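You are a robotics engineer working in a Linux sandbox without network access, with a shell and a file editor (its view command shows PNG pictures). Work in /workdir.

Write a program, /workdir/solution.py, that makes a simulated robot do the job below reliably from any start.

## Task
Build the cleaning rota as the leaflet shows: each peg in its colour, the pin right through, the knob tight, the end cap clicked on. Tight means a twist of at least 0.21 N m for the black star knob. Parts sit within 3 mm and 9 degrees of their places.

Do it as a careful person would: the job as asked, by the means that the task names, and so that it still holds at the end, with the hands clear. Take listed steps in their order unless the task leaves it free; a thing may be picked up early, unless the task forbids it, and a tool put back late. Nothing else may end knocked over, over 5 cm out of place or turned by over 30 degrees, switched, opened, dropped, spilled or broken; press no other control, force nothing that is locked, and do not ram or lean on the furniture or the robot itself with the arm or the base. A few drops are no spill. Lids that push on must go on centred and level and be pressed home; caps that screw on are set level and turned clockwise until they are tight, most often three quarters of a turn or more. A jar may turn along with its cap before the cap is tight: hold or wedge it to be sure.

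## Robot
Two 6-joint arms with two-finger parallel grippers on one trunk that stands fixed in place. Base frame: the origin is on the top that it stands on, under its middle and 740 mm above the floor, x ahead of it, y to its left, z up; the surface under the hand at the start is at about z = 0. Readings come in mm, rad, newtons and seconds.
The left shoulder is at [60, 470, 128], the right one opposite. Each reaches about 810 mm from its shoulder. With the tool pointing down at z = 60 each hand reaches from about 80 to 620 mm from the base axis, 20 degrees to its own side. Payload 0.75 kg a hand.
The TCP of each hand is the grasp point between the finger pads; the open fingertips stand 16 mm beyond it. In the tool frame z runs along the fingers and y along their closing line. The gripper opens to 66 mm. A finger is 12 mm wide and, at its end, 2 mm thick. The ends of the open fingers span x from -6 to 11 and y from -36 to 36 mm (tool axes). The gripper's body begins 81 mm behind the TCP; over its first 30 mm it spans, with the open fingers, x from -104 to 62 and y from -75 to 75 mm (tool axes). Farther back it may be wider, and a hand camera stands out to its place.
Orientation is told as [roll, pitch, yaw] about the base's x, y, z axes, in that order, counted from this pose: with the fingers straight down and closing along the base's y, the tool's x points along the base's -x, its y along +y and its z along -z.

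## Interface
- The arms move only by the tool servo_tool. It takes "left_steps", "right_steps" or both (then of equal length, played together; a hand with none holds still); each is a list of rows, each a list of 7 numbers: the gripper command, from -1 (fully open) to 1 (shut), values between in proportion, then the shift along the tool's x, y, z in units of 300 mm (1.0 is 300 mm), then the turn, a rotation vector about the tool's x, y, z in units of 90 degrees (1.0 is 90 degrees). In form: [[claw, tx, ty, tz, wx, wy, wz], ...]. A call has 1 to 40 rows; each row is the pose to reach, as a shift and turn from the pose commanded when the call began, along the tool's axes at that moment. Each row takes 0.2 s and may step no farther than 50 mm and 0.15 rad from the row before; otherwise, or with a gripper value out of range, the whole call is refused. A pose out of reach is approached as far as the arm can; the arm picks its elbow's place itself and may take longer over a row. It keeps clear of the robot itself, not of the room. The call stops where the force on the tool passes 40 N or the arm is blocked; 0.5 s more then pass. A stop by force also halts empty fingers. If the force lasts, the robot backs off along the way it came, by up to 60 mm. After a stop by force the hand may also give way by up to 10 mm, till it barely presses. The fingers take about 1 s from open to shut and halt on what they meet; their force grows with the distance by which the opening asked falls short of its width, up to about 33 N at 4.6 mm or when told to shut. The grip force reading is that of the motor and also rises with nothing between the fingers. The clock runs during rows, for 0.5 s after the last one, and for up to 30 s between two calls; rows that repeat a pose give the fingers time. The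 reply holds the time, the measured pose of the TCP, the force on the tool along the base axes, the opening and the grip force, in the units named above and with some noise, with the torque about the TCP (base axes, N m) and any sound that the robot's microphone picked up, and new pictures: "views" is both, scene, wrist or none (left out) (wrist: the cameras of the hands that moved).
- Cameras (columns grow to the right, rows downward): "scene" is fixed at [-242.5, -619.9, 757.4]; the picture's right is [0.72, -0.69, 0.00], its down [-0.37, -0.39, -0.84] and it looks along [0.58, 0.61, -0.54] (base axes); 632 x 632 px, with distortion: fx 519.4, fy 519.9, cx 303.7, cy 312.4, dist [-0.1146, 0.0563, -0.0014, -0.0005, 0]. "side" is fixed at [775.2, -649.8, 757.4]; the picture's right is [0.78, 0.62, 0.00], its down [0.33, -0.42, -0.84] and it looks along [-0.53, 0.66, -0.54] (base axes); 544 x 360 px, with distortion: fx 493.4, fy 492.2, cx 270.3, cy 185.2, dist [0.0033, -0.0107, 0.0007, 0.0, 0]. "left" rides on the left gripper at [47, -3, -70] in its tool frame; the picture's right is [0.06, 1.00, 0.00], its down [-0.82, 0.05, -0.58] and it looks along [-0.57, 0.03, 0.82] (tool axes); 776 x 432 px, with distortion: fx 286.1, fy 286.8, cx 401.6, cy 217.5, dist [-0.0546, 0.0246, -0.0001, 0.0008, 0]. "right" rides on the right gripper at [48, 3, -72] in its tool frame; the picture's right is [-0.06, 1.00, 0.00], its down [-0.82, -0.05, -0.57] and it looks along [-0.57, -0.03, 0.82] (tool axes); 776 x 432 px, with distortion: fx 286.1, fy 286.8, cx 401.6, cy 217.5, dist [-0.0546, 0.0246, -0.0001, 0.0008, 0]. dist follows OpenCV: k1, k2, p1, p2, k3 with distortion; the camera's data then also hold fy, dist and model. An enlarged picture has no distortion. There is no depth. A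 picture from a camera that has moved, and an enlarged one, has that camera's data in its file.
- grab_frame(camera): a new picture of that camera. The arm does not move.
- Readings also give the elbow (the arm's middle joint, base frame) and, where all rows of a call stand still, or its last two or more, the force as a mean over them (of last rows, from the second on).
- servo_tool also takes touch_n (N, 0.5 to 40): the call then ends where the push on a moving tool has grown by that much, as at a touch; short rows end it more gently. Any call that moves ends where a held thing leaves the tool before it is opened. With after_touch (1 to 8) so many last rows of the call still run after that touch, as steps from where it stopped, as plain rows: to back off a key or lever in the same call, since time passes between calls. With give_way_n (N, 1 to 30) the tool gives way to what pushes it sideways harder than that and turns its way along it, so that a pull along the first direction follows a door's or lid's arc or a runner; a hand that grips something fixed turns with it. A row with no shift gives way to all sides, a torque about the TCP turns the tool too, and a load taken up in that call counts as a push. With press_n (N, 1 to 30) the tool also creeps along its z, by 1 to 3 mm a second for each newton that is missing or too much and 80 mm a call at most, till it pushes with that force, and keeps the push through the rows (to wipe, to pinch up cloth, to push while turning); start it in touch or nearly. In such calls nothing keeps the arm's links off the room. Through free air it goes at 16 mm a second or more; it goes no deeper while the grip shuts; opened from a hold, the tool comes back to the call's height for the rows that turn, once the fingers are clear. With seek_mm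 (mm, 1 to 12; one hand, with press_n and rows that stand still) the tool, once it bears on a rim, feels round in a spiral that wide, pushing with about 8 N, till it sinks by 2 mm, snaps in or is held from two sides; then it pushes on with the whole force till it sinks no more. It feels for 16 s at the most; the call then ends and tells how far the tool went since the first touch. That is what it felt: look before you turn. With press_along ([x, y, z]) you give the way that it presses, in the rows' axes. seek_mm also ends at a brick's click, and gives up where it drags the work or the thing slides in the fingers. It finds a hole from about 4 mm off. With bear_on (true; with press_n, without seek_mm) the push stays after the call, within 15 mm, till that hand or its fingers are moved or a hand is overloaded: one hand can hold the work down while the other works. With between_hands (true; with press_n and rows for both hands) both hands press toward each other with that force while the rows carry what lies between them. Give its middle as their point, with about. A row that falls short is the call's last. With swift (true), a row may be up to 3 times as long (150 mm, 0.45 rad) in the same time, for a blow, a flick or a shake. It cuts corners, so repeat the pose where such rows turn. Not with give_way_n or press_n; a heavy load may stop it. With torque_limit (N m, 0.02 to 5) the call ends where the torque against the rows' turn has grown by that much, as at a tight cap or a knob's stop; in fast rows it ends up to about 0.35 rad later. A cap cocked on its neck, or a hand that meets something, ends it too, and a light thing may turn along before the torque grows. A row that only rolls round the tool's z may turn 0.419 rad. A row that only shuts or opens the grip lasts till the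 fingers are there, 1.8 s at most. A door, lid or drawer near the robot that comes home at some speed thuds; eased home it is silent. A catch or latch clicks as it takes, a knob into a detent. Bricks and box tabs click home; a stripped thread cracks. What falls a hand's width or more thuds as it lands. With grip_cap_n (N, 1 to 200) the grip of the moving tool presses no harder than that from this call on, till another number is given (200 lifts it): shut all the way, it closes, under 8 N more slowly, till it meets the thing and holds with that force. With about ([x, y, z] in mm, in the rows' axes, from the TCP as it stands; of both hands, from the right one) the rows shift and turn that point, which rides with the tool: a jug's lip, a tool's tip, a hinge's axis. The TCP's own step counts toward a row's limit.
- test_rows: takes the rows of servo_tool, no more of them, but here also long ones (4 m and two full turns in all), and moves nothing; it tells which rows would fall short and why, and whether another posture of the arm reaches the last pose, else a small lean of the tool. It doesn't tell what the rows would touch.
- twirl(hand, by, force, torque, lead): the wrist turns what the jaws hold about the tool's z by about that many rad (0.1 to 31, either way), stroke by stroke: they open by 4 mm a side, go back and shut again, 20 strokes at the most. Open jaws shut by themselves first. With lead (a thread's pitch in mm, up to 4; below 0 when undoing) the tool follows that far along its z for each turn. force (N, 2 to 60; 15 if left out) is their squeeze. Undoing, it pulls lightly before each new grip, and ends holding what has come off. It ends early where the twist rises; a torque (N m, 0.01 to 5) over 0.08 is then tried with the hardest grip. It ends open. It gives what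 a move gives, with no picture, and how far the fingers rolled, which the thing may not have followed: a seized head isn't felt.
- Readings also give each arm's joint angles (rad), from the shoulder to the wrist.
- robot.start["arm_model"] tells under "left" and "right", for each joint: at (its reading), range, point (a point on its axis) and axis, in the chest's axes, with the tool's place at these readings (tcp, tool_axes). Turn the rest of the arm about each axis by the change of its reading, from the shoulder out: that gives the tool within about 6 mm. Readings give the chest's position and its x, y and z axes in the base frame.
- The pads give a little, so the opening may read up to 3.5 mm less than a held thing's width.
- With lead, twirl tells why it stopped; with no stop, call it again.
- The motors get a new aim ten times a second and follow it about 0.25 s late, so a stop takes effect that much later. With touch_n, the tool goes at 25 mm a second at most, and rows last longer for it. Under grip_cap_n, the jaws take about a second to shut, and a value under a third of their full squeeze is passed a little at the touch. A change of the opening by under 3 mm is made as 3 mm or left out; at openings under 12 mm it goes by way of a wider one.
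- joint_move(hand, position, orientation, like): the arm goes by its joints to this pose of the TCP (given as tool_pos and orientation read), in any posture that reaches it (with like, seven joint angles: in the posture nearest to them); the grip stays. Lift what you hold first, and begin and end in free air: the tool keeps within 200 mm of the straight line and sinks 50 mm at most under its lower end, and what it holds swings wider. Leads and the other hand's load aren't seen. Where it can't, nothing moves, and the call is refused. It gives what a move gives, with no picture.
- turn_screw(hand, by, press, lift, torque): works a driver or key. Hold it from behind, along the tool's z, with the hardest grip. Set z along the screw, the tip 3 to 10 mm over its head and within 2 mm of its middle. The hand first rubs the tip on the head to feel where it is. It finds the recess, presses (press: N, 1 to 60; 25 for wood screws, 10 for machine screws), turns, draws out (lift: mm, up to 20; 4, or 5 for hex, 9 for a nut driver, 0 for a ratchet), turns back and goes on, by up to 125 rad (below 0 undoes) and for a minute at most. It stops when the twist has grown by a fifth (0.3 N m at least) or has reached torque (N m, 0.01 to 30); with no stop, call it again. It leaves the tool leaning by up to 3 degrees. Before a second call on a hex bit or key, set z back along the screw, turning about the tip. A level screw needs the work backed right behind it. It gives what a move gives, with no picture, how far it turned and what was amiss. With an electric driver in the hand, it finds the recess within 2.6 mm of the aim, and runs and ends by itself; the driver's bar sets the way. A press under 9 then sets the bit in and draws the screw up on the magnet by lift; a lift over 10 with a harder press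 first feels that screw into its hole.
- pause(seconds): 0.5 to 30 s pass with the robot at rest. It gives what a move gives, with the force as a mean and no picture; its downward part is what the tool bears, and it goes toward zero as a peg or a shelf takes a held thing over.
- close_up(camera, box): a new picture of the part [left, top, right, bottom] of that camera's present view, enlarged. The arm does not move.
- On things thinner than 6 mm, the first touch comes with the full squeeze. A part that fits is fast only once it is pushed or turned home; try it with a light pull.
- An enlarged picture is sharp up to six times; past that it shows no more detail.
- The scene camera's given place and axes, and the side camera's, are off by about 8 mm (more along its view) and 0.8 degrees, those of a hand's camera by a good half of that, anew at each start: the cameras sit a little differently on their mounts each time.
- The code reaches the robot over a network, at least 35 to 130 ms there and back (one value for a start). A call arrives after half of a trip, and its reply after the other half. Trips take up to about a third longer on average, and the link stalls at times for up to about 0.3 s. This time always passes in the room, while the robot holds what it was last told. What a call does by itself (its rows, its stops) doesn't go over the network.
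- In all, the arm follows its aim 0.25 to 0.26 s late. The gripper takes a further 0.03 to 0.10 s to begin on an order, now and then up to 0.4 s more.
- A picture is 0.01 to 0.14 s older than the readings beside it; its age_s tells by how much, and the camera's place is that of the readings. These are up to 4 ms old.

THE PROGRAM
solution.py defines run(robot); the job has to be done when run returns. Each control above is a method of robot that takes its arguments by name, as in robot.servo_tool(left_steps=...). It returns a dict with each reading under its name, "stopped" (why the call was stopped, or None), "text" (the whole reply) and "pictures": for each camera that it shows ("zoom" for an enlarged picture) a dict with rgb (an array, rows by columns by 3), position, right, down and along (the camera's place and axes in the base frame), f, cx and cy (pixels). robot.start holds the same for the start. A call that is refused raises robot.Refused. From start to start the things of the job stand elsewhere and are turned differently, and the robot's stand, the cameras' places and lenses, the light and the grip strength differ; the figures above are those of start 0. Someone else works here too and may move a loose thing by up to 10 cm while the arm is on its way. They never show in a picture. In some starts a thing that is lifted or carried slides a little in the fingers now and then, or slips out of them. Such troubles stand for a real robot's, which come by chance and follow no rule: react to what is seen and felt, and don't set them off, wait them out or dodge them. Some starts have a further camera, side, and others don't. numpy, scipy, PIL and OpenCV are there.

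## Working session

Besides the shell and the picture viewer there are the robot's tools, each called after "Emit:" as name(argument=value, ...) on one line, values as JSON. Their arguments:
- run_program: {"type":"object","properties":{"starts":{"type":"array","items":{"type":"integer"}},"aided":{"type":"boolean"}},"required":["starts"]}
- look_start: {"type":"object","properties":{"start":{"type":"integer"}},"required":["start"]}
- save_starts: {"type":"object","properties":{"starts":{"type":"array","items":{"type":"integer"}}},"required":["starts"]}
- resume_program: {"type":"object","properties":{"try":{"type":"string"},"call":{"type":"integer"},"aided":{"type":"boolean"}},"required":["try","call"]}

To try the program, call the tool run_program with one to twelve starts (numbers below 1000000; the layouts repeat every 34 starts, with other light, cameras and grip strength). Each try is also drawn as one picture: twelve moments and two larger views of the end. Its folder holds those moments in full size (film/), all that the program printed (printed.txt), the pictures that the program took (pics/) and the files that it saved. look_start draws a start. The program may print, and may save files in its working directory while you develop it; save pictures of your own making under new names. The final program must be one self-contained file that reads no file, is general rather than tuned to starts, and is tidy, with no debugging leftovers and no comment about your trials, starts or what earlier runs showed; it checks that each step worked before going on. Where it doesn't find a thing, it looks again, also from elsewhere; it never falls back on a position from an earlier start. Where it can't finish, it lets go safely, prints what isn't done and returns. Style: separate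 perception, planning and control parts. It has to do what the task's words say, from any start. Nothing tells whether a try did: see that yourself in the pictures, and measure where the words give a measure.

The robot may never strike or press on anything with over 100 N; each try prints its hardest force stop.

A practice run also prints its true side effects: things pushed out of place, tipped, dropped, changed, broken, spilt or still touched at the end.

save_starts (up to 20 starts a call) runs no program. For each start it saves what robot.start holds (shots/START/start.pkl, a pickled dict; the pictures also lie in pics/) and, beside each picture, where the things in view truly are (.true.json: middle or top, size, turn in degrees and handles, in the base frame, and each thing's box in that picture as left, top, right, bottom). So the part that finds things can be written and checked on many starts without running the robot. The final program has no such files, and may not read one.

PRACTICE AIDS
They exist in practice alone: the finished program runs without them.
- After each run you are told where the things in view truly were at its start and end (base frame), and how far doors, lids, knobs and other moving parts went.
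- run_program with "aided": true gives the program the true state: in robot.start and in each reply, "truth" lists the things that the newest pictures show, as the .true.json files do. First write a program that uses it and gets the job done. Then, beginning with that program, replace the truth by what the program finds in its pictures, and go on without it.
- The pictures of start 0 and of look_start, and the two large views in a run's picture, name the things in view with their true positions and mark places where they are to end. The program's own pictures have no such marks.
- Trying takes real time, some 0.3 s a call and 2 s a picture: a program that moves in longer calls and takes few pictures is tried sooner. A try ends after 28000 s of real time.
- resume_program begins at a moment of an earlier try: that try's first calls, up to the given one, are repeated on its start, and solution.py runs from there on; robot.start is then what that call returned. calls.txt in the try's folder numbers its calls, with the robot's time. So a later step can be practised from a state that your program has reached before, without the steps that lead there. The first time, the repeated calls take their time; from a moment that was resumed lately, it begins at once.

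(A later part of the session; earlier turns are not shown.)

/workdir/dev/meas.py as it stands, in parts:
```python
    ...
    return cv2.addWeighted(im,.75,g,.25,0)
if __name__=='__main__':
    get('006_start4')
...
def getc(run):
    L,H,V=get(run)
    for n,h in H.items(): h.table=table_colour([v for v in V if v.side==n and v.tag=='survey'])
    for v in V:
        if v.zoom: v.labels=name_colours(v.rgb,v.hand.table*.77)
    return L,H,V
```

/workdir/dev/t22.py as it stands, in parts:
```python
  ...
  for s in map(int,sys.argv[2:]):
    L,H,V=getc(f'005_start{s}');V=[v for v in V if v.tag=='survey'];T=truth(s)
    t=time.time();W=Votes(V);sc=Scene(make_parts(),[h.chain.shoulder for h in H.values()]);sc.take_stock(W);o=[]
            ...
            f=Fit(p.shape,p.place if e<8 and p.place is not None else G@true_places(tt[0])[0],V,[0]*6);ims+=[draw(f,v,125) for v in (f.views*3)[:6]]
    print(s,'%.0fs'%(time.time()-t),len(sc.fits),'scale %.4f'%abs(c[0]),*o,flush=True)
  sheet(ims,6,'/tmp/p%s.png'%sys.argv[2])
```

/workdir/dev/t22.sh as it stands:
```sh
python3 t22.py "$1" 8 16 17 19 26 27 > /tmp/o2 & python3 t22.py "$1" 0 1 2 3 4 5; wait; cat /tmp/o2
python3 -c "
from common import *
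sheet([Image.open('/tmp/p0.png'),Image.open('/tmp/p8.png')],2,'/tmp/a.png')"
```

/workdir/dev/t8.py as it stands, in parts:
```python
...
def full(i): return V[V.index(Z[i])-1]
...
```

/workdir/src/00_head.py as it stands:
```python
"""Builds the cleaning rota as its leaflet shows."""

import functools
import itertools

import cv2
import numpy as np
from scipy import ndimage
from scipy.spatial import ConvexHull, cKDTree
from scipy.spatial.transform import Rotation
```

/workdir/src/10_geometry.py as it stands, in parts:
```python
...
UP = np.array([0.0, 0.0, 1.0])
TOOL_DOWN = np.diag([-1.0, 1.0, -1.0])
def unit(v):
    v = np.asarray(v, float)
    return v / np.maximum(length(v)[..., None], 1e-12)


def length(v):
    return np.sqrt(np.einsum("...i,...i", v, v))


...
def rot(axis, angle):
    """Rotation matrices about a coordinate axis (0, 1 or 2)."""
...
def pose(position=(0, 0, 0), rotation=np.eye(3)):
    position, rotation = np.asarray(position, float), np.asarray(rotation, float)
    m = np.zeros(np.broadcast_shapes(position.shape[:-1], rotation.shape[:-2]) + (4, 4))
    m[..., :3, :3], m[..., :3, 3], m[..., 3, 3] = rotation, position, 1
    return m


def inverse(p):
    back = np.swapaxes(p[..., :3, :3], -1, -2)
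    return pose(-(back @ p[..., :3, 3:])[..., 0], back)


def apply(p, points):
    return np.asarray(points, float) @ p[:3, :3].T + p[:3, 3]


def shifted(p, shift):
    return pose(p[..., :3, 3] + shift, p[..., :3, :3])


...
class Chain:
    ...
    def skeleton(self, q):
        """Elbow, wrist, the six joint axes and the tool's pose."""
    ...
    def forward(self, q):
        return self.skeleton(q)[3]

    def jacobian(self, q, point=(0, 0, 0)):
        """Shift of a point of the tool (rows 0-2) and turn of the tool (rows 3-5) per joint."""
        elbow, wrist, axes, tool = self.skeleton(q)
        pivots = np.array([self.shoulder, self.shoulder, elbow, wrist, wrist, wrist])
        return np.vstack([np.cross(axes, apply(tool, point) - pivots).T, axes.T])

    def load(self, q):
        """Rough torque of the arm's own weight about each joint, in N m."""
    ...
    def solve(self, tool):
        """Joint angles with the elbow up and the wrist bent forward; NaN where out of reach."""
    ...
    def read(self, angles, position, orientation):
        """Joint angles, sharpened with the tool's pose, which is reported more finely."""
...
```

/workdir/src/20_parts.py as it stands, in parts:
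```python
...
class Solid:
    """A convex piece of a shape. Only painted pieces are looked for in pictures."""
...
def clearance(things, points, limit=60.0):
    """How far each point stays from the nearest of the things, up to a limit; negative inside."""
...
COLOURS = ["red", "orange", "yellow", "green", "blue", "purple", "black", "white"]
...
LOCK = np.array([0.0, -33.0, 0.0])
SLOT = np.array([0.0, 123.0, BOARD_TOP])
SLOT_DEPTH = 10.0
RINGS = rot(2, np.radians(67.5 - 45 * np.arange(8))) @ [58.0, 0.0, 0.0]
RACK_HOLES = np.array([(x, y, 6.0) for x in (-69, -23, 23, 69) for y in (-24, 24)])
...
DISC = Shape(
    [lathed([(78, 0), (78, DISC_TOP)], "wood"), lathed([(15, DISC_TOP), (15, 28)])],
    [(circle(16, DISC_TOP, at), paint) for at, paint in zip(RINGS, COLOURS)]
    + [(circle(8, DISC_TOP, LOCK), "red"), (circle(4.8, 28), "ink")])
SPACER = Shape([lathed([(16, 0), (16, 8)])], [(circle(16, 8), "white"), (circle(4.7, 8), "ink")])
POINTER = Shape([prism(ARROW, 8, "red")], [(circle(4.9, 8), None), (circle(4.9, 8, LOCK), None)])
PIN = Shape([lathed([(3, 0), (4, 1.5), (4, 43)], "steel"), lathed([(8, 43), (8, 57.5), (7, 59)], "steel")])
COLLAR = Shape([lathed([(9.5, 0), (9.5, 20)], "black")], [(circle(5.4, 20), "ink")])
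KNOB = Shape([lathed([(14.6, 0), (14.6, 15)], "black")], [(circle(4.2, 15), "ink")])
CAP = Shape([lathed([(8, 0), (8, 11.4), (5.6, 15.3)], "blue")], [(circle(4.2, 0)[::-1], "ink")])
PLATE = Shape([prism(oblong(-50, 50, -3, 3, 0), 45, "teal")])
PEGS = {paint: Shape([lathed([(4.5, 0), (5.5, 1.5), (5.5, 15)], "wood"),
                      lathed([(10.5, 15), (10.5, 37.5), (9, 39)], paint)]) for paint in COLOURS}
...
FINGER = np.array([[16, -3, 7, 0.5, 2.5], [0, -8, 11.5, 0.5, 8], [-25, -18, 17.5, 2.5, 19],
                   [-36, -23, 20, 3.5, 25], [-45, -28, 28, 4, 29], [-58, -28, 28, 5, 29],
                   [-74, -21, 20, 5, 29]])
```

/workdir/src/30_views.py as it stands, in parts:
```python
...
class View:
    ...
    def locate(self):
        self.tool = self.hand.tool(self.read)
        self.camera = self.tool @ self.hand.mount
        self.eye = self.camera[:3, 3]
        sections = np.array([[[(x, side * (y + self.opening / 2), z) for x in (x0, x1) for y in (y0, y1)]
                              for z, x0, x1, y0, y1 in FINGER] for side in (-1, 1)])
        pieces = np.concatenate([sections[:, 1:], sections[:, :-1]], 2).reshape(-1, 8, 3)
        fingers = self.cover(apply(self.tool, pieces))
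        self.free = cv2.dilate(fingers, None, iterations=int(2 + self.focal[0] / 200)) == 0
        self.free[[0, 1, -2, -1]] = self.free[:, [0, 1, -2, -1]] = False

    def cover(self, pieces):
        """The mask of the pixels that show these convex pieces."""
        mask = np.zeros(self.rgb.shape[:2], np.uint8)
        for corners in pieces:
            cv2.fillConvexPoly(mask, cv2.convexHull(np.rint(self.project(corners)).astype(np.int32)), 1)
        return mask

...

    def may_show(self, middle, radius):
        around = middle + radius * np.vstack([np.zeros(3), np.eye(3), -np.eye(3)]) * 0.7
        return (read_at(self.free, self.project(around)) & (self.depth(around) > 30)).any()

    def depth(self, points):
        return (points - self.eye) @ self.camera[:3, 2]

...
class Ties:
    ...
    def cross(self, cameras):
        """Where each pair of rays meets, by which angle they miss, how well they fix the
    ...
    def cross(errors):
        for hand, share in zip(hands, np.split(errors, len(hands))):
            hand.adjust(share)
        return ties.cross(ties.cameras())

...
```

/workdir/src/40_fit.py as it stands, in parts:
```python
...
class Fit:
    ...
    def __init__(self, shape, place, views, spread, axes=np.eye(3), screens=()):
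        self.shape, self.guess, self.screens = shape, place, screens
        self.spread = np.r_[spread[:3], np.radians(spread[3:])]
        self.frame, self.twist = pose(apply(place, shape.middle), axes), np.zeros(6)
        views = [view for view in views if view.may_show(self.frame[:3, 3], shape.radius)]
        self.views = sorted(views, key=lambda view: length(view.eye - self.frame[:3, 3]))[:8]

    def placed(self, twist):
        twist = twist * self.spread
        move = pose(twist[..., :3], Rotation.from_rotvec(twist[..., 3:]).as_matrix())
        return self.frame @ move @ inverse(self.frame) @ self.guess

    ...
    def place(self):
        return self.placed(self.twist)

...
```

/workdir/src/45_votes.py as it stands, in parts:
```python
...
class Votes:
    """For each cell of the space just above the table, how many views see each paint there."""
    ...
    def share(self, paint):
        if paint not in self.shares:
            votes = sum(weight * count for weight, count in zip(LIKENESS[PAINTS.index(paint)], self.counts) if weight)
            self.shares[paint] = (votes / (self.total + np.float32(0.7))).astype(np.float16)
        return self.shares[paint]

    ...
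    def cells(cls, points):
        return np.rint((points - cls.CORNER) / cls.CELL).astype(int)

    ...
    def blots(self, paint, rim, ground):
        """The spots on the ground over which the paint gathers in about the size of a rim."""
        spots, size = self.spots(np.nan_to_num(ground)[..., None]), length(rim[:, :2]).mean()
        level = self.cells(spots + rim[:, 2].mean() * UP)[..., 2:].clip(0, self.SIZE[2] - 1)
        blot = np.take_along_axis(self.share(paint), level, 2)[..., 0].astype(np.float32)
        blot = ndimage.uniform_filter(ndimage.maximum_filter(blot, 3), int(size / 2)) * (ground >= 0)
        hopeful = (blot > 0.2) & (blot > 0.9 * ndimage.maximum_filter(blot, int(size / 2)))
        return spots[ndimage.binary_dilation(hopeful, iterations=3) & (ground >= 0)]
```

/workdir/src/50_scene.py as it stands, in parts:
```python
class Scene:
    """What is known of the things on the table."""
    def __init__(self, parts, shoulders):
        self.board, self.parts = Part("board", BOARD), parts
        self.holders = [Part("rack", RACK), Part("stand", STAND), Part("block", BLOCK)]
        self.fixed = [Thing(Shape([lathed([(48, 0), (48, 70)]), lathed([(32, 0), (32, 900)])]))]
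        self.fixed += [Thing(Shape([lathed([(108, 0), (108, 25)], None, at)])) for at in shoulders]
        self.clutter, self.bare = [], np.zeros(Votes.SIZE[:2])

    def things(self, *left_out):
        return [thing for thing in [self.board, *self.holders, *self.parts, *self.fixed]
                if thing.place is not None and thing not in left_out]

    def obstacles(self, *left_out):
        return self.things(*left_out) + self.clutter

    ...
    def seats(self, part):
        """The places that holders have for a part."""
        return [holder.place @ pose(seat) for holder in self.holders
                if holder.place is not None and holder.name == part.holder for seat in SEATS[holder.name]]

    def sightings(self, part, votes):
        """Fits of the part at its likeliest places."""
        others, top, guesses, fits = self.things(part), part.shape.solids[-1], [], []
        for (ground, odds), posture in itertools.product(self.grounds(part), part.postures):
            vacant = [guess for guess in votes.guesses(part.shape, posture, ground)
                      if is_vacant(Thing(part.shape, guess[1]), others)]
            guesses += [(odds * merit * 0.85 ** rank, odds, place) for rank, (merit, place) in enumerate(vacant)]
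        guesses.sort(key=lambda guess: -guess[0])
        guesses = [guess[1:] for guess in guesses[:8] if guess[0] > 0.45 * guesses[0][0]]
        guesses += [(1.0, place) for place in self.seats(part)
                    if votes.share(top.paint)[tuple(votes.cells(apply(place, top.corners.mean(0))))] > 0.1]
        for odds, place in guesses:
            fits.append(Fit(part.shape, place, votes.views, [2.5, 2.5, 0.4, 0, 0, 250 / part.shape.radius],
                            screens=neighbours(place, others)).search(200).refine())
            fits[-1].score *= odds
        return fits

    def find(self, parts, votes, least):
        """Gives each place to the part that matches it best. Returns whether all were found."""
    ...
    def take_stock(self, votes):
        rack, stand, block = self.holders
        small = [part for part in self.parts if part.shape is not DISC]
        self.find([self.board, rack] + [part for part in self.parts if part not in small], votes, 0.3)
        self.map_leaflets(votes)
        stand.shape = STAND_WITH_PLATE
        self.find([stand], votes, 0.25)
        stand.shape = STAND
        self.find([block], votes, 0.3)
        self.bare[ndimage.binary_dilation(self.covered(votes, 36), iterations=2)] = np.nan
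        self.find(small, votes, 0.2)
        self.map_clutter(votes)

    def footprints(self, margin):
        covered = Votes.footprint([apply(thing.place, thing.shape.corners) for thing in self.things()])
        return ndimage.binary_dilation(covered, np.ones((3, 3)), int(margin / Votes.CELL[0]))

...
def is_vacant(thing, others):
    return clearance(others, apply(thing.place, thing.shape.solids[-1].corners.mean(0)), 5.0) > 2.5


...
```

View /tmp/a.png

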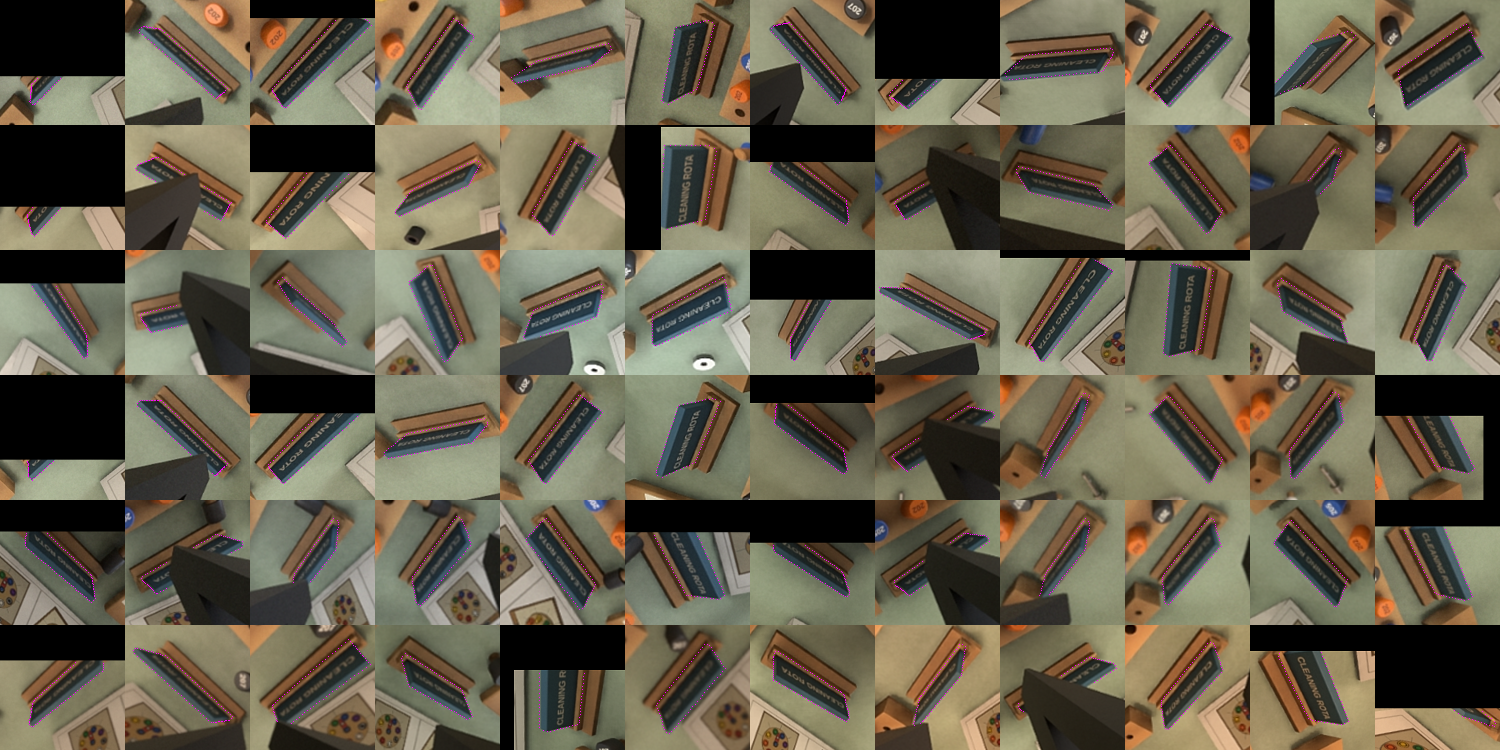

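```bash
cd /workdir; python3 - <<'E'
s=open('src/45_votes.py').read()
s=s.replace("[..., 0].astype(np.float32)\n","[..., 0].astype(np.float32) * (ground >= 0)\n")
s=s.replace("hopeful = (blot > 0.2) & (blot > 0.9 * ndimage","hopeful = (blot > 0.2) & (blot > 0.8 * ndimage").replace("hopeful, iterations=3","hopeful, iterations=2")
open('src/45_votes.py','w').write(s)
s=open('src/30_views.py').read()
s=s.replace('''(self.depth(around) > 30)).any()''','''(self.depth(around) > 30)).mean()''').replace("def may_show(self, middle, radius):\n",'def shows(self, middle, radius):\n        """About how much of a ball is in the picture and clear of the fingers."""\n')
open('src/30_views.py','w').write(s)
s=open('src/40_fit.py').read()
a=s.index("        views = [view for view in views if view.may_show"); b=s.index("    def placed")
s=s[:a]+'''        merits = [view.shows(self.frame[:3, 3], shape.radius) / length(view.eye - self.frame[:3, 3]) for view in views]
        self.views = [views[k] for k in np.argsort(merits)[-7:]]

'''+s[b:]
open('src/40_fit.py','w').write(s)
s=open('dev/t22.py').read()
s=s.replace("    print(s,","    o.append('PIN '+' '.join('%.0f(z%.0f,t%.0f,e%.0f)'%(100*f.score,f.place[2,3],np.degrees(np.arccos(f.place[2,2])),length(apply(f.place,PIN.middle)-apply(G,T['lock pin']['centre']))) for f in (lambda F:F[:3]+[f for f in F[3:] if f.place[2,2]>.99])(sorted([f for q,f in sc.fits if q.name=='pin' and is_vacant(f,sc.things(q))],key=lambda f:-f.score))))\n    print(s,")
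open('dev/t22.py','w').write(s)
E
cd dev; bash t22.sh plate
```

```text
0 19s 101 scale 0.9987 pin 51/39 cap 85/70 pla 65/54 PIN 51(z3,t84,e1) 39(z4,t84,e429) 39(z4,t84,e365) 10(z4,t0,e66)
1 19s 109 scale 1.0014 pin 47/41 ora 46/25 cap 90/75 PIN 47(z2,t84,e2) 41(z4,t84,e375) 40(z4,t84,e365)
2 18s 95 scale 1.0008 pin 41/29 cap 90/76 PIN 41(z4,t84,e1) 29(z3,t60,e11) 29(z4,t84,e6)
3 19s 108 scale 1.0020 pin 47/42 PIN 47(z4,t84,e1) 42(z4,t84,e458) 39(z4,t84,e446) 10(z5,tnan,e173)
4 17s 96 scale 1.0036 pin 29/32 !!441 cap 87/73 PIN 29(z3,t60,e441) 27(z6,t0,e1) 25(z4,t84,e670)
5 18s 99 scale 1.0003 pin 53/39 cap 88/73 pla 74/66 PIN 53(z3,t84,e1) 39(z4,t84,e341) 35(z3,t60,e554) 10(z5,t0,e160)
8 18s 106 scale 1.0020 pin 49/41 pla 77/62 PIN 49(z4,t84,e0) 41(z4,t84,e344) 38(z3,t60,e392) 9(z5,t0,e170)
16 18s 93 scale 1.0011 pin 47/31 bla 50/35 cap 90/76 PIN 47(z4,t84,e1) 31(z3,t60,e586) 31(z4,t84,e3) 9(z5,t0,e127)
17 17s 99 scale 1.0016 pin 46/34 kno 63/49 cap 89/76 PIN 46(z3,t84,e1) 34(z3,t60,e463) 34(z3,t60,e425) 10(z5,t0,e144)
19 18s 91 scale 0.9994 pin 49/36 bla 46/35 cap 87/73 PIN 49(z3,t84,e1) 36(z2,t60,e495) 33(z3,t60,e528) 8(z5,t0,e101)
26 18s 99 scale 0.9991 pin 45/35 cap 88/74 PIN 45(z4,t84,e1) 35(z3,t60,e583) 35(z2,t60,e615)
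27 19s 105 scale 1.0014 pin 44/31 PIN 44(z1,t38,e1) 31(z3,t60,e8) 26(z3,t60,e442)/workdir/dev/t22.py:21: RuntimeWarning: invalid value encountered in arccos
  o.append('PIN '+' '.join('%.0f(z%.0f,t%.0f,e%.0f)'%(100*f.score,f.place[2,3],np.degrees(np.arccos(f.place[2,2])),length(apply(f.place,PIN.middle)-apply(G,T['lock pin']['centre']))) for f in (lambda F:F[:3]+[f for f in F[3:] if f.place[2,2]>.99])(sorted([f for q,f in sc.fits if q.name=='pin' and is_vacant(f,sc.things(q))],key=lambda f:-f.score))))
```

```bash
cd /workdir; python3 - <<'E'
s=open('src/50_scene.py').read()
s=s.replace("guesses += [(1.0, place) for place in self.seats(part)","guesses += [(1.25, place) for place in self.seats(part)")
s=s.replace("            fits[-1].score *= odds\n","            fits[-1].score *= odds * min(self.tidy[tuple(votes.cells(fits[-1].frame[:3, 3])[:2])] / 0.85, 1)\n")
s=s.replace("self.clutter, self.bare = [], np.zeros(Votes.SIZE[:2])","self.clutter, self.bare, self.tidy = [], np.zeros(Votes.SIZE[:2]), np.ones(Votes.SIZE[:2])")
s=s.replace('''        self.find(small, votes, 0.2)
''','''        self.tidy = ndimage.uniform_filter(1.0 * ((votes.share("table")[..., 0] > 0.15) | self.footprints(6)), 25)
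        self.find(small, votes, 0.2)
''')
open('src/50_scene.py','w').write(s)
s=open('dev/t22.py').read()
s=s.replace("np.arccos(f.place[2,2])","np.arccos(min(1,f.place[2,2]))").replace("F[:3]+[f for f in F[3:] if f.place[2,2]>.99]","F[:2]")
open('dev/t22.py','w').write(s)
E
cd dev; bash t22.sh plate
```

```text
0 19s 101 scale 0.9987 poi 60/45 cap 85/70 PIN 51(z3,t84,e1) 25(z4,t84,e429)
1 20s 109 scale 1.0014 poi 67/53 pin 47/30 cap 90/75 PIN 47(z2,t84,e2) 30(z2,t38,e546)
2 18s 95 scale 1.0008 pin 41/29 cap 90/76 PIN 41(z4,t84,e1) 29(z3,t60,e11)
3 20s 108 scale 1.0020 pin 47/36 PIN 47(z4,t84,e1) 36(z3,t60,e448)
4 18s 96 scale 1.0038 poi 66/51 pin 34/32 cap 87/73 PIN 34(z6,t0,e1) 29(z3,t60,e441)
5 18s 99 scale 1.0003 poi 61/48 cap 88/73 PIN 53(z3,t84,e1) 35(z3,t60,e554)
8 19s 106 scale 1.0020 pin 49/34 PIN 49(z4,t84,e0) 34(z3,t60,e559)
16 18s 93 scale 1.0011 pin 47/31 cap 90/76 PIN 47(z4,t84,e1) 31(z3,t60,e586)
17 18s 99 scale 1.0016 pin 46/34 kno 63/49 cap 89/76 PIN 46(z3,t84,e1) 34(z3,t60,e463)
19 18s 91 scale 0.9994 pin 49/36 cap 87/73 PIN 49(z3,t84,e1) 36(z2,t60,e495)
26 19s 99 scale 0.9991 poi 59/46 pin 45/35 cap 88/74 PIN 45(z4,t84,e1) 35(z3,t60,e583)
27 19s 105 scale 1.0014 pin 44/31 PIN 44(z1,t38,e1) 31(z3,t60,e8)
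```

```bash
cd /workdir; python3 - <<'E'
s=open('src/20_parts.py').read()
s+='''PAD = np.array([2.0, 0.0, 11.0])


def finger_pieces(opening):
    sections = np.array([[[(x, side * (y + opening / 2), z) for x in (x0, x1) for y in (y0, y1)]
                          for z, x0, x1, y0, y1 in FINGER] for side in (-1, 1)])
    return np.concatenate([sections[:, 1:], sections[:, :-1]], 2).reshape(-1, 8, 3)
'''
open('src/20_parts.py','w').write(s)
s=open('src/30_views.py').read()
a=s.index("        sections = np.array"); b=s.index("        self.free = cv2.dilate")
s=s[:a]+"        fingers = self.cover(apply(self.tool, finger_pieces(self.opening)))\n"+s[b:]
open('src/30_views.py','w').write(s)
E
cat > src/25_kit.py <<'E'

SEATS = {"rack": RACK_HOLES, "stand": [8 * UP], "block": [5.5 * UP]}


@dataclasses.dataclass(eq=False)
class Part(Thing):
    name: str
    shape: Shape
    tilts: tuple = (0,)         # attitudes that it may be found in, in degrees from upright
    holder: str = None          # the holder that is made for it
    goal: tuple = (0, 0, 0)     # its built place, on the board
    entry: float = 0.0          # how far above that place it begins to engage
    drop: float = 0.0           # how far above that place it is let go
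    width: float = 0.0          # between the fingers
    hold: tuple = (0, 0, 0)     # the lowest point that the fingertips reach
    pitch: int = 30             # by how many degrees the fingers may point off its axis
    yaws: tuple = ()            # the closing directions that suit it, unless it is round
    place: np.ndarray = None
    score: float = 0.0

    @property
    def postures(self):
        return [self.shape.resting(tilt) for tilt in self.tilts]


def make_parts():
    """The parts in the leaflet's order."""
    pegs = [Part(paint + " peg", PEGS[paint], (0, 90, 180), "rack", ring + 23 * UP, entry=15, drop=1.5,
                 width=21, hold=21 * UP, pitch=180) for paint, ring in zip(COLOURS, RINGS)]
    return [
        Part("spacer", SPACER, goal=18 * UP, entry=92, drop=14, width=32, hold=1.2 * UP),
        Part("disc", DISC, goal=26 * UP, entry=84, drop=1.5, width=30, hold=14 * UP, pitch=15),
        Part("pointer", POINTER, goal=54 * UP, entry=56, drop=1, width=22, hold=(0, -16, 1.2), yaws=(90, -90)),
        Part("pin", PIN, (84.5, 180, 38, 60), "block", LOCK + 19 * UP, entry=43, drop=3,
             width=16, hold=44.5 * UP, pitch=135),
        *pegs,
        Part("collar", COLLAR, (0, 90), goal=62 * UP, entry=48, drop=2, width=19, hold=4 * UP, pitch=135),
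        Part("knob", KNOB, (0, 90), goal=82 * UP, entry=28, drop=0, width=29.5, hold=2.5 * UP, pitch=60),
        Part("cap", CAP, (0, 90, 180), goal=100 * UP, entry=10, drop=0, width=16, hold=2 * UP, pitch=135),
        Part("plate", PLATE, (0, 90), "stand", SLOT, entry=SLOT_DEPTH, drop=1,
             width=6, hold=27 * UP, pitch=45, yaws=(0, 180))]
E
sed -i 's/^import functools/import dataclasses\nimport functools/' src/00_head.py
cat > src/60_plan.py <<'E'

# ======================================================================================
# Planning
# ======================================================================================

@functools.cache
def gripper_balls():
    """Balls that cover the shut gripper: x, y, z, radius, and the side that they open to."""
    balls = [(-55, 0, -112, 24, 0), (-84, 0, -108, 26, 0), (47, 0, -76, 19, 0), (33, 0, -92, 18, 0)]
    balls += [(x, y, -88, 17, 0) for x in (-21, -4, 12) for y in np.linspace(-66, 66, 9)]
    for piece, spacing in zip(finger_pieces(0), [3, 6, 9, 10, 10, 10] * 2):
        balls += [(*point, (spacing - 3) / 3, np.sign(point[1])) for point in Solid(piece).skin(spacing)]
    return np.array(balls)


class Body:
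    """An arm with its fingers at some opening, and what it holds, among obstacles."""

    def __init__(self, hand, opening, obstacles, load=None):
        self.hand, self.obstacles, balls = hand, obstacles, gripper_balls()
        self.centres = balls[:, :3] + np.outer(balls[:, 4], [0, opening / 2, 0])
        self.radii = balls[:, 3]
        if load is not None:
            skin = apply(load.place, load.shape.skin)
            self.centres, self.radii = np.vstack([self.centres, skin]), np.r_[self.radii, np.zeros(len(skin))]

    def reaches(self, angles):
        chain = self.hand.chain
        return (((angles > chain.low + 0.08) & (angles < chain.high - 0.08)).all(-1)
                & (abs(angles[..., 3]) < 2.0) & (angles[..., 4] > 0.3) & (chain.stretch(angles) < 0.985))

    def gap(self, angles, limit=20.0):
        """For each set of joint angles, the least gap to any obstacle, and the least to the table."""
        chain = self.hand.chain
        elbow, wrist, _, _ = chain.skeleton(angles + self.hand.offset)
        tool = self.hand.tool(angles)
        links = [np.linspace(*ends, 6, axis=1) for ends in (((chain.shoulder + elbow) / 2, elbow), (elbow, wrist),
                                                            (wrist, tool[:, :3, 3] - 135 * tool[:, :3, 2]))]
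        centres = np.hstack([self.centres @ tool[:, :3, :3].transpose(0, 2, 1) + tool[:, None, :3, 3], *links])
        radii = np.r_[self.radii, np.full(18, 40)]
        gaps = [(clearance(self.obstacles, centres[:, some], limit + radii[some].max()) - radii[some]).min(1)
                for some in (radii < 5, radii >= 5)]
        return np.minimum(*gaps), (centres[..., 2] - radii).min(1)

    def strain(self, angles):
        """How awkward each posture is."""
        return (0.1 * (angles[..., 3] / 1.2) ** 2 + 0.1 * (angles[..., 5] / 2.2) ** 4 + 0.03 / angles[..., 4] ** 2
                + 0.3 * ((self.hand.chain.stretch(angles) - 0.9).clip(0) / 0.07) ** 2)

    def rate(self, tools, rise):
        """The cost of working at each pose and coming to it from above; infinite where that fails."""
        costs, angles = np.full(tools.shape[:-2], np.inf), self.hand.solve(tools)
        above = self.hand.solve(shifted(tools, rise * UP))
        lean = np.arccos(np.clip(-tools[..., 2, 2], -1, 1))
        slant = np.arccos(tools[..., 2, :3] @ unit(self.hand.mount[:3, 3] - PAD))
        able = self.reaches(angles) & self.reaches(above) & (abs(above - angles) < 1).all(-1) & (lean < 1.1)
        able[able] = (tools[able][:, 2, :3] @ self.centres.T + tools[able][:, 2, 3:] - self.radii).min(1) > 0.2
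        if able.any():
            gap = self.gap(angles[able], 12.0)[0]
            costs[able] = (self.strain(angles[able]) + 0.5 * lean[able] ** 2 + 2 * (slant[able] - 0.7).clip(0) ** 2
                           + np.where(gap > 0.3, 3 / (1 + gap.clip(0)) ** 1.5, np.inf))
        return costs

    def ladder(self, angles):
        """Postures that lead from this one upward, and then inward to a tucked one."""
        chain, rungs = self.hand.chain, [angles]
        tool = chain.forward(angles)
        inward = unit((chain.shoulder - tool[:3, 3]) * [1, 1, 0]) * (chain.stretch(angles) > 0.6)
        for rise, retreat in ((25, 0), (60, 0), (100, 25), (160, 70)):
            rung = chain.solve(shifted(tool, rise * UP + retreat * inward))
            if self.reaches(rung) and abs(rung - rungs[-1]).max() < 1:
                rungs.append(rung)
        return rungs + [np.r_[angles[0], -0.25, 1.8, 0, 1.6, angles[5]]]

    def route(self, start, goal):
        """The cheapest joint waypoints from one posture to another, or None if all are blocked."""
        def cost(a, b, pace):
            far = length(np.subtract(*self.hand.chain.forward([a, b])[:, :3, 3])) + 60 * length(b - a)
            gap = np.minimum(*self.gap(np.linspace(a, b, int(far / pace) + 3)[1:], 30.0))
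            return far * (1 + 0.03 * ((30 - gap).clip(0) ** 2).mean()) + 1e6 * (gap.min() < pace - 16)

        ups, downs = self.ladder(start), self.ladder(goal)
        climbs = [np.cumsum([0] + [cost(a, b, 14) for a, b in zip(rungs, rungs[1:])]) for rungs in (ups, downs)]
        best, route = 1e6, None
        for i, j in sorted(np.ndindex(len(ups), len(downs)), key=sum):
            total = climbs[0][i] + climbs[1][j]
            if total < best and (total := total + cost(ups[i], downs[j], 20)) < best:
                best, route = total, ups[1:i + 1] + downs[j::-1]
        return route


def grips_of(part):
    """Poses of the tool in the part's frame. Those in a column differ only by the part's symmetry."""
    pitch = np.radians([angle for angle in PITCHES if abs(angle) <= part.pitch])
    spots = part.hold + np.outer(5 * (abs(np.cos(pitch)) + abs(np.sin(pitch))), UP)
    turns = rot(2, np.radians(part.yaws or np.arange(0, 360, 15)))[:, None] @ TOOL_DOWN @ rot(1, pitch)
    grips = pose(spots - turns @ PAD, turns)
    return grips.reshape(1, -1, 4, 4) if part.yaws else grips


PITCHES = [0] + [sign * angle for angle in (15, 28, 37, 45, 53, 90, 127, 135, 143) for sign in (1, -1)]
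FINGER_ROOM = 9.0


@dataclasses.dataclass
class Transfer:
    """One arm takes a part with a grip and brings it to a place; None is its place on the board."""
    hand: HandModel
    grip: np.ndarray
    place: np.ndarray


def levelled(part, place):
    """The same place of a round part, spun so that its x axis is level."""
    if part.yaws or abs(place[2, 2]) > 0.98:
        return place
    across = unit(np.cross(UP, place[:3, 2]))
    return pose(place[:3, 3], np.c_[across, np.cross(place[:3, 2], across), place[:3, 2]])


def rests(part, hands, obstacles):
    """Free places on the table where a part can be put down to be taken anew."""
    spots = np.mgrid[40:480:15, -200:620:15, 12:13].reshape(3, -1).T.astype(float)
    room = clearance(obstacles, spots, 90.0)
    far = [abs(length((spots - hand.chain.shoulder)[:, :2]) - 380) for hand in hands]
    chosen = []
    for reach in (far[0], far[1], *[np.maximum(*far)] * 4):
        merit = room - 0.5 * (reach - 120).clip(0) - 1e3 * (room < part.shape.radius + 5)
        for spot in chosen:
            merit -= 1e3 * (length(spots - spot) < 70)
        if merit.max() > -200:
            chosen.append(spots[merit.argmax()] * [1, 1, 0])
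    postures = [posture for tilt, posture in zip(part.tilts, part.postures) if tilt == 0 or 80 < tilt <= part.pitch - 45]
    return [pose(spot, rot(2, yaw)) @ posture for spot in chosen for posture in postures
            for yaw in np.radians(np.arange(0, 360, 360 if posture[2, 2] > 0.9 and not part.yaws else 30))]


def plan_transfer(part, goal, hands, obstacles):
    """The first move of the cheapest way to bring a part to its goal, or None if there is none."""
    grips = grips_of(part)
    bodies = [Body(hand, part.width + FINGER_ROOM, obstacles) for hand in hands]

    def rate(place, rise=45):
        return np.array([body.rate(levelled(part, place) @ grips, rise) for body in bodies])

    taking, fitting = rate(part.place), rate(shifted(goal, part.drop * UP), part.entry - part.drop + 25).min(1)
    ways = [(fitting, None)]
    if (taking.min(1) + fitting).min() > 1.3:
        places = rests(part, hands, obstacles)
        resting = np.array([rate(place).min(1) for place in places])
        onward = 1 + (resting + fitting).min((1, 2))
        onward = np.minimum(onward, 1 + ((resting[:, None] + resting).min((2, 3)) + onward).min(1))
        ways += [(cost + rest, place) for cost, rest, place in zip(resting, onward, places)]
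    costs = np.array([taking + cost[:, None] for cost, _ in ways])
    way, hand, *grip = np.unravel_index(costs.argmin(), costs.shape)
    if np.isinf(costs.min()):
        return None
    transfer = Transfer(hands[hand], inverse(part.place) @ levelled(part, part.place) @ grips[tuple(grip)], ways[way][1])
    transfer.cost = costs.min()
    return transfer
E
python3 - <<'E'
s=open('/workdir/src/10_geometry.py').read()
s=s.replace('''    def jacobian(''','''    def stretch(self, q):
        """The distance from shoulder to wrist, as a share of the greatest."""
        return abs(self.upper + self.fore * np.exp(1j * (q[..., 2] - self.bend))) / (self.upper + self.fore)

    def jacobian(''')
open('/workdir/src/10_geometry.py','w').write(s)
E
cd dev; cat > t23.py <<'E'
from meas import *
def scene(s):
    f=f'scene_{s}.pkl'
    if not os.path.exists(f):
        L,H,V=getc(f'005_start{s}');V=[v for v in V if v.tag=='survey'];sc=Scene(make_parts(),[h.chain.shoulder for h in H.values()]);sc.take_stock(Votes(V))
        pickle.dump((list(H.values()),{p.name:p.place for p in sc.parts+sc.holders+[sc.board]},sc.fixed,sc.clutter),open(f,'wb'))
    H,P,F,C=pickle.load(open(f,'rb'));sc=Scene(make_parts(),[]);sc.fixed,sc.clutter=F,C
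    for p in sc.parts+sc.holders+[sc.board]: p.place=P[p.name]
    return H,sc
if __name__=='__main__':
  for s in map(int,sys.argv[1:]):
    H,sc=scene(s);o=[];t=time.time()
    if s==0: c=H[0].chain;print(len(gripper_balls()),c.upper,c.fore,c.hand,c.bend,c.low,c.high,c.forward([0,-0.25,1.8,0,1.6,0])[:3,2:])
    for p in sc.parts:
        goal=sc.board.place@pose(p.goal);w=p.name[:3]
        if p.name=='plate' and p.place[0,1]<0: p.place=p.place@pose([0,0,0],rot(2,np.pi))
        for k in range(4):
            T=plan_transfer(p,goal,H,sc.obstacles(p))
            if T is None: w+=' NONE';break
            w+=' %s%.0f(%.1f)'%('LR'[H.index(T.hand)],np.degrees(np.arctan2(T.grip[2,0],-T.grip[2,2])),T.cost)
            if T.place is None: break
            p.place=T.place
        p.place=goal
        if not w.endswith((' L0(0.1)',' L0(0.2)',' L0(0.3)',' L0(0.4)')) or k: o.append(w)
    print(s,'%.0fs'%(time.time()-t),' | '.join(o),flush=True)
E
python3 t23.py 8 16 17 19 26 27 > /tmp/o2 2>&1 & python3 t23.py 0 1 2 3 4 5; wait; cat /tmp/o2
```

```text
675 305.87441867537734 299.9089361789675 199.71306917675668 0.1960686844080181 [-3.05 -1.82  0.03 -3.05 -1.83 -3.05] [3.05 1.22 3.11 3.05 2.2  3.05] [[ -0.01 341.68]
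 [  0.   470.  ]
 [ -1.   239.96]]
0 4s pin R-90(2.7) L53(1.3) | gre L-15(0.4) | blu L15(0.5)
1 9s poi L15(0.4) | pin L45(1.7) | gre L15(0.3) | blu L-143(5.1) L53(1.5) | whi L-15(0.5) | col L28(0.7)
2 11s spa R28(0.7) | pin R53(1.4) | red R37(0.9) | ora R-15(0.6) | gre R-15(0.4) | blu R0(1.7) L-15(0.4) | pur L-15(0.4) | bla L28(0.8) | whi R90(2.7) L53(1.4) | kno R28(0.7) | pla R0(1.4) L0(0.2)
3 5s pin NONE | gre L-15(0.4) | blu L-15(0.5) | whi L37(0.9)
4 5s spa L-15(0.3) | pin R37(0.9) | red L-15(0.4) | ora L-15(0.7) | yel L15(0.5) | gre R28(0.8) | blu L-28(1.2) | pur L-15(0.5) | bla L90(2.8) L53(1.3) | whi L-15(0.4) | col L15(0.3) | pla L37(1.0)
5 5s pin R-90(2.7) L53(1.2) | red L-15(0.5) | gre L15(0.4) | blu L-15(0.5) | pur L53(1.3) | col R0(1.4) L0(0.3) | pla L-15(0.3)
8 7s poi NONE | pin NONE | yel L90(2.6) L53(1.4) | gre L15(0.5) | blu L15(0.5) | whi L-15(0.5)
16 11s spa NONE | pin R53(1.8) | red R-45(1.7) | ora R-15(0.4) | gre R-15(0.4) | blu R-90(3.1) L53(1.8) | pur L28(0.9) | bla L28(0.7) | whi R37(1.0) | kno L-15(0.4) | pla R45(1.2)
17 10s poi L15(0.5) | pin NONE | ora L-15(0.5) | yel L53(1.4) | gre L28(0.8) | blu L28(0.8) | whi R0(1.4) L0(0.2) | col R0(1.5) L0(0.3) | pla L-15(0.3)
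19 12s spa L28(0.8) | pin R-90(2.7) L53(1.3) | red R-45(1.6) | ora L28(0.7) | yel L15(0.5) | gre R28(0.8) | blu R90(3.1) L53(1.9) | pur L53(1.4) | bla L-15(0.5) | whi R0(1.4) L0(0.2) | col R37(1.1) | pla L37(0.9)
26 7s spa L-15(0.4) | pin R53(2.1) | red L-15(0.3) | ora L-15(0.7) | yel L-15(0.4) | gre L28(0.8) | blu L37(0.9) | bla L-15(0.5) | whi R37(1.2) | col R45(1.4) | kno L-15(0.3) | pla L37(0.8)
27 2s pin R-28(0.8) | red R28(0.7) | ora R-15(0.5) | gre R-15(0.4) | blu L37(1.2) | pur L-15(0.5) | whi R37(1.0) | col R28(0.7) | pla L37(1.0)
```

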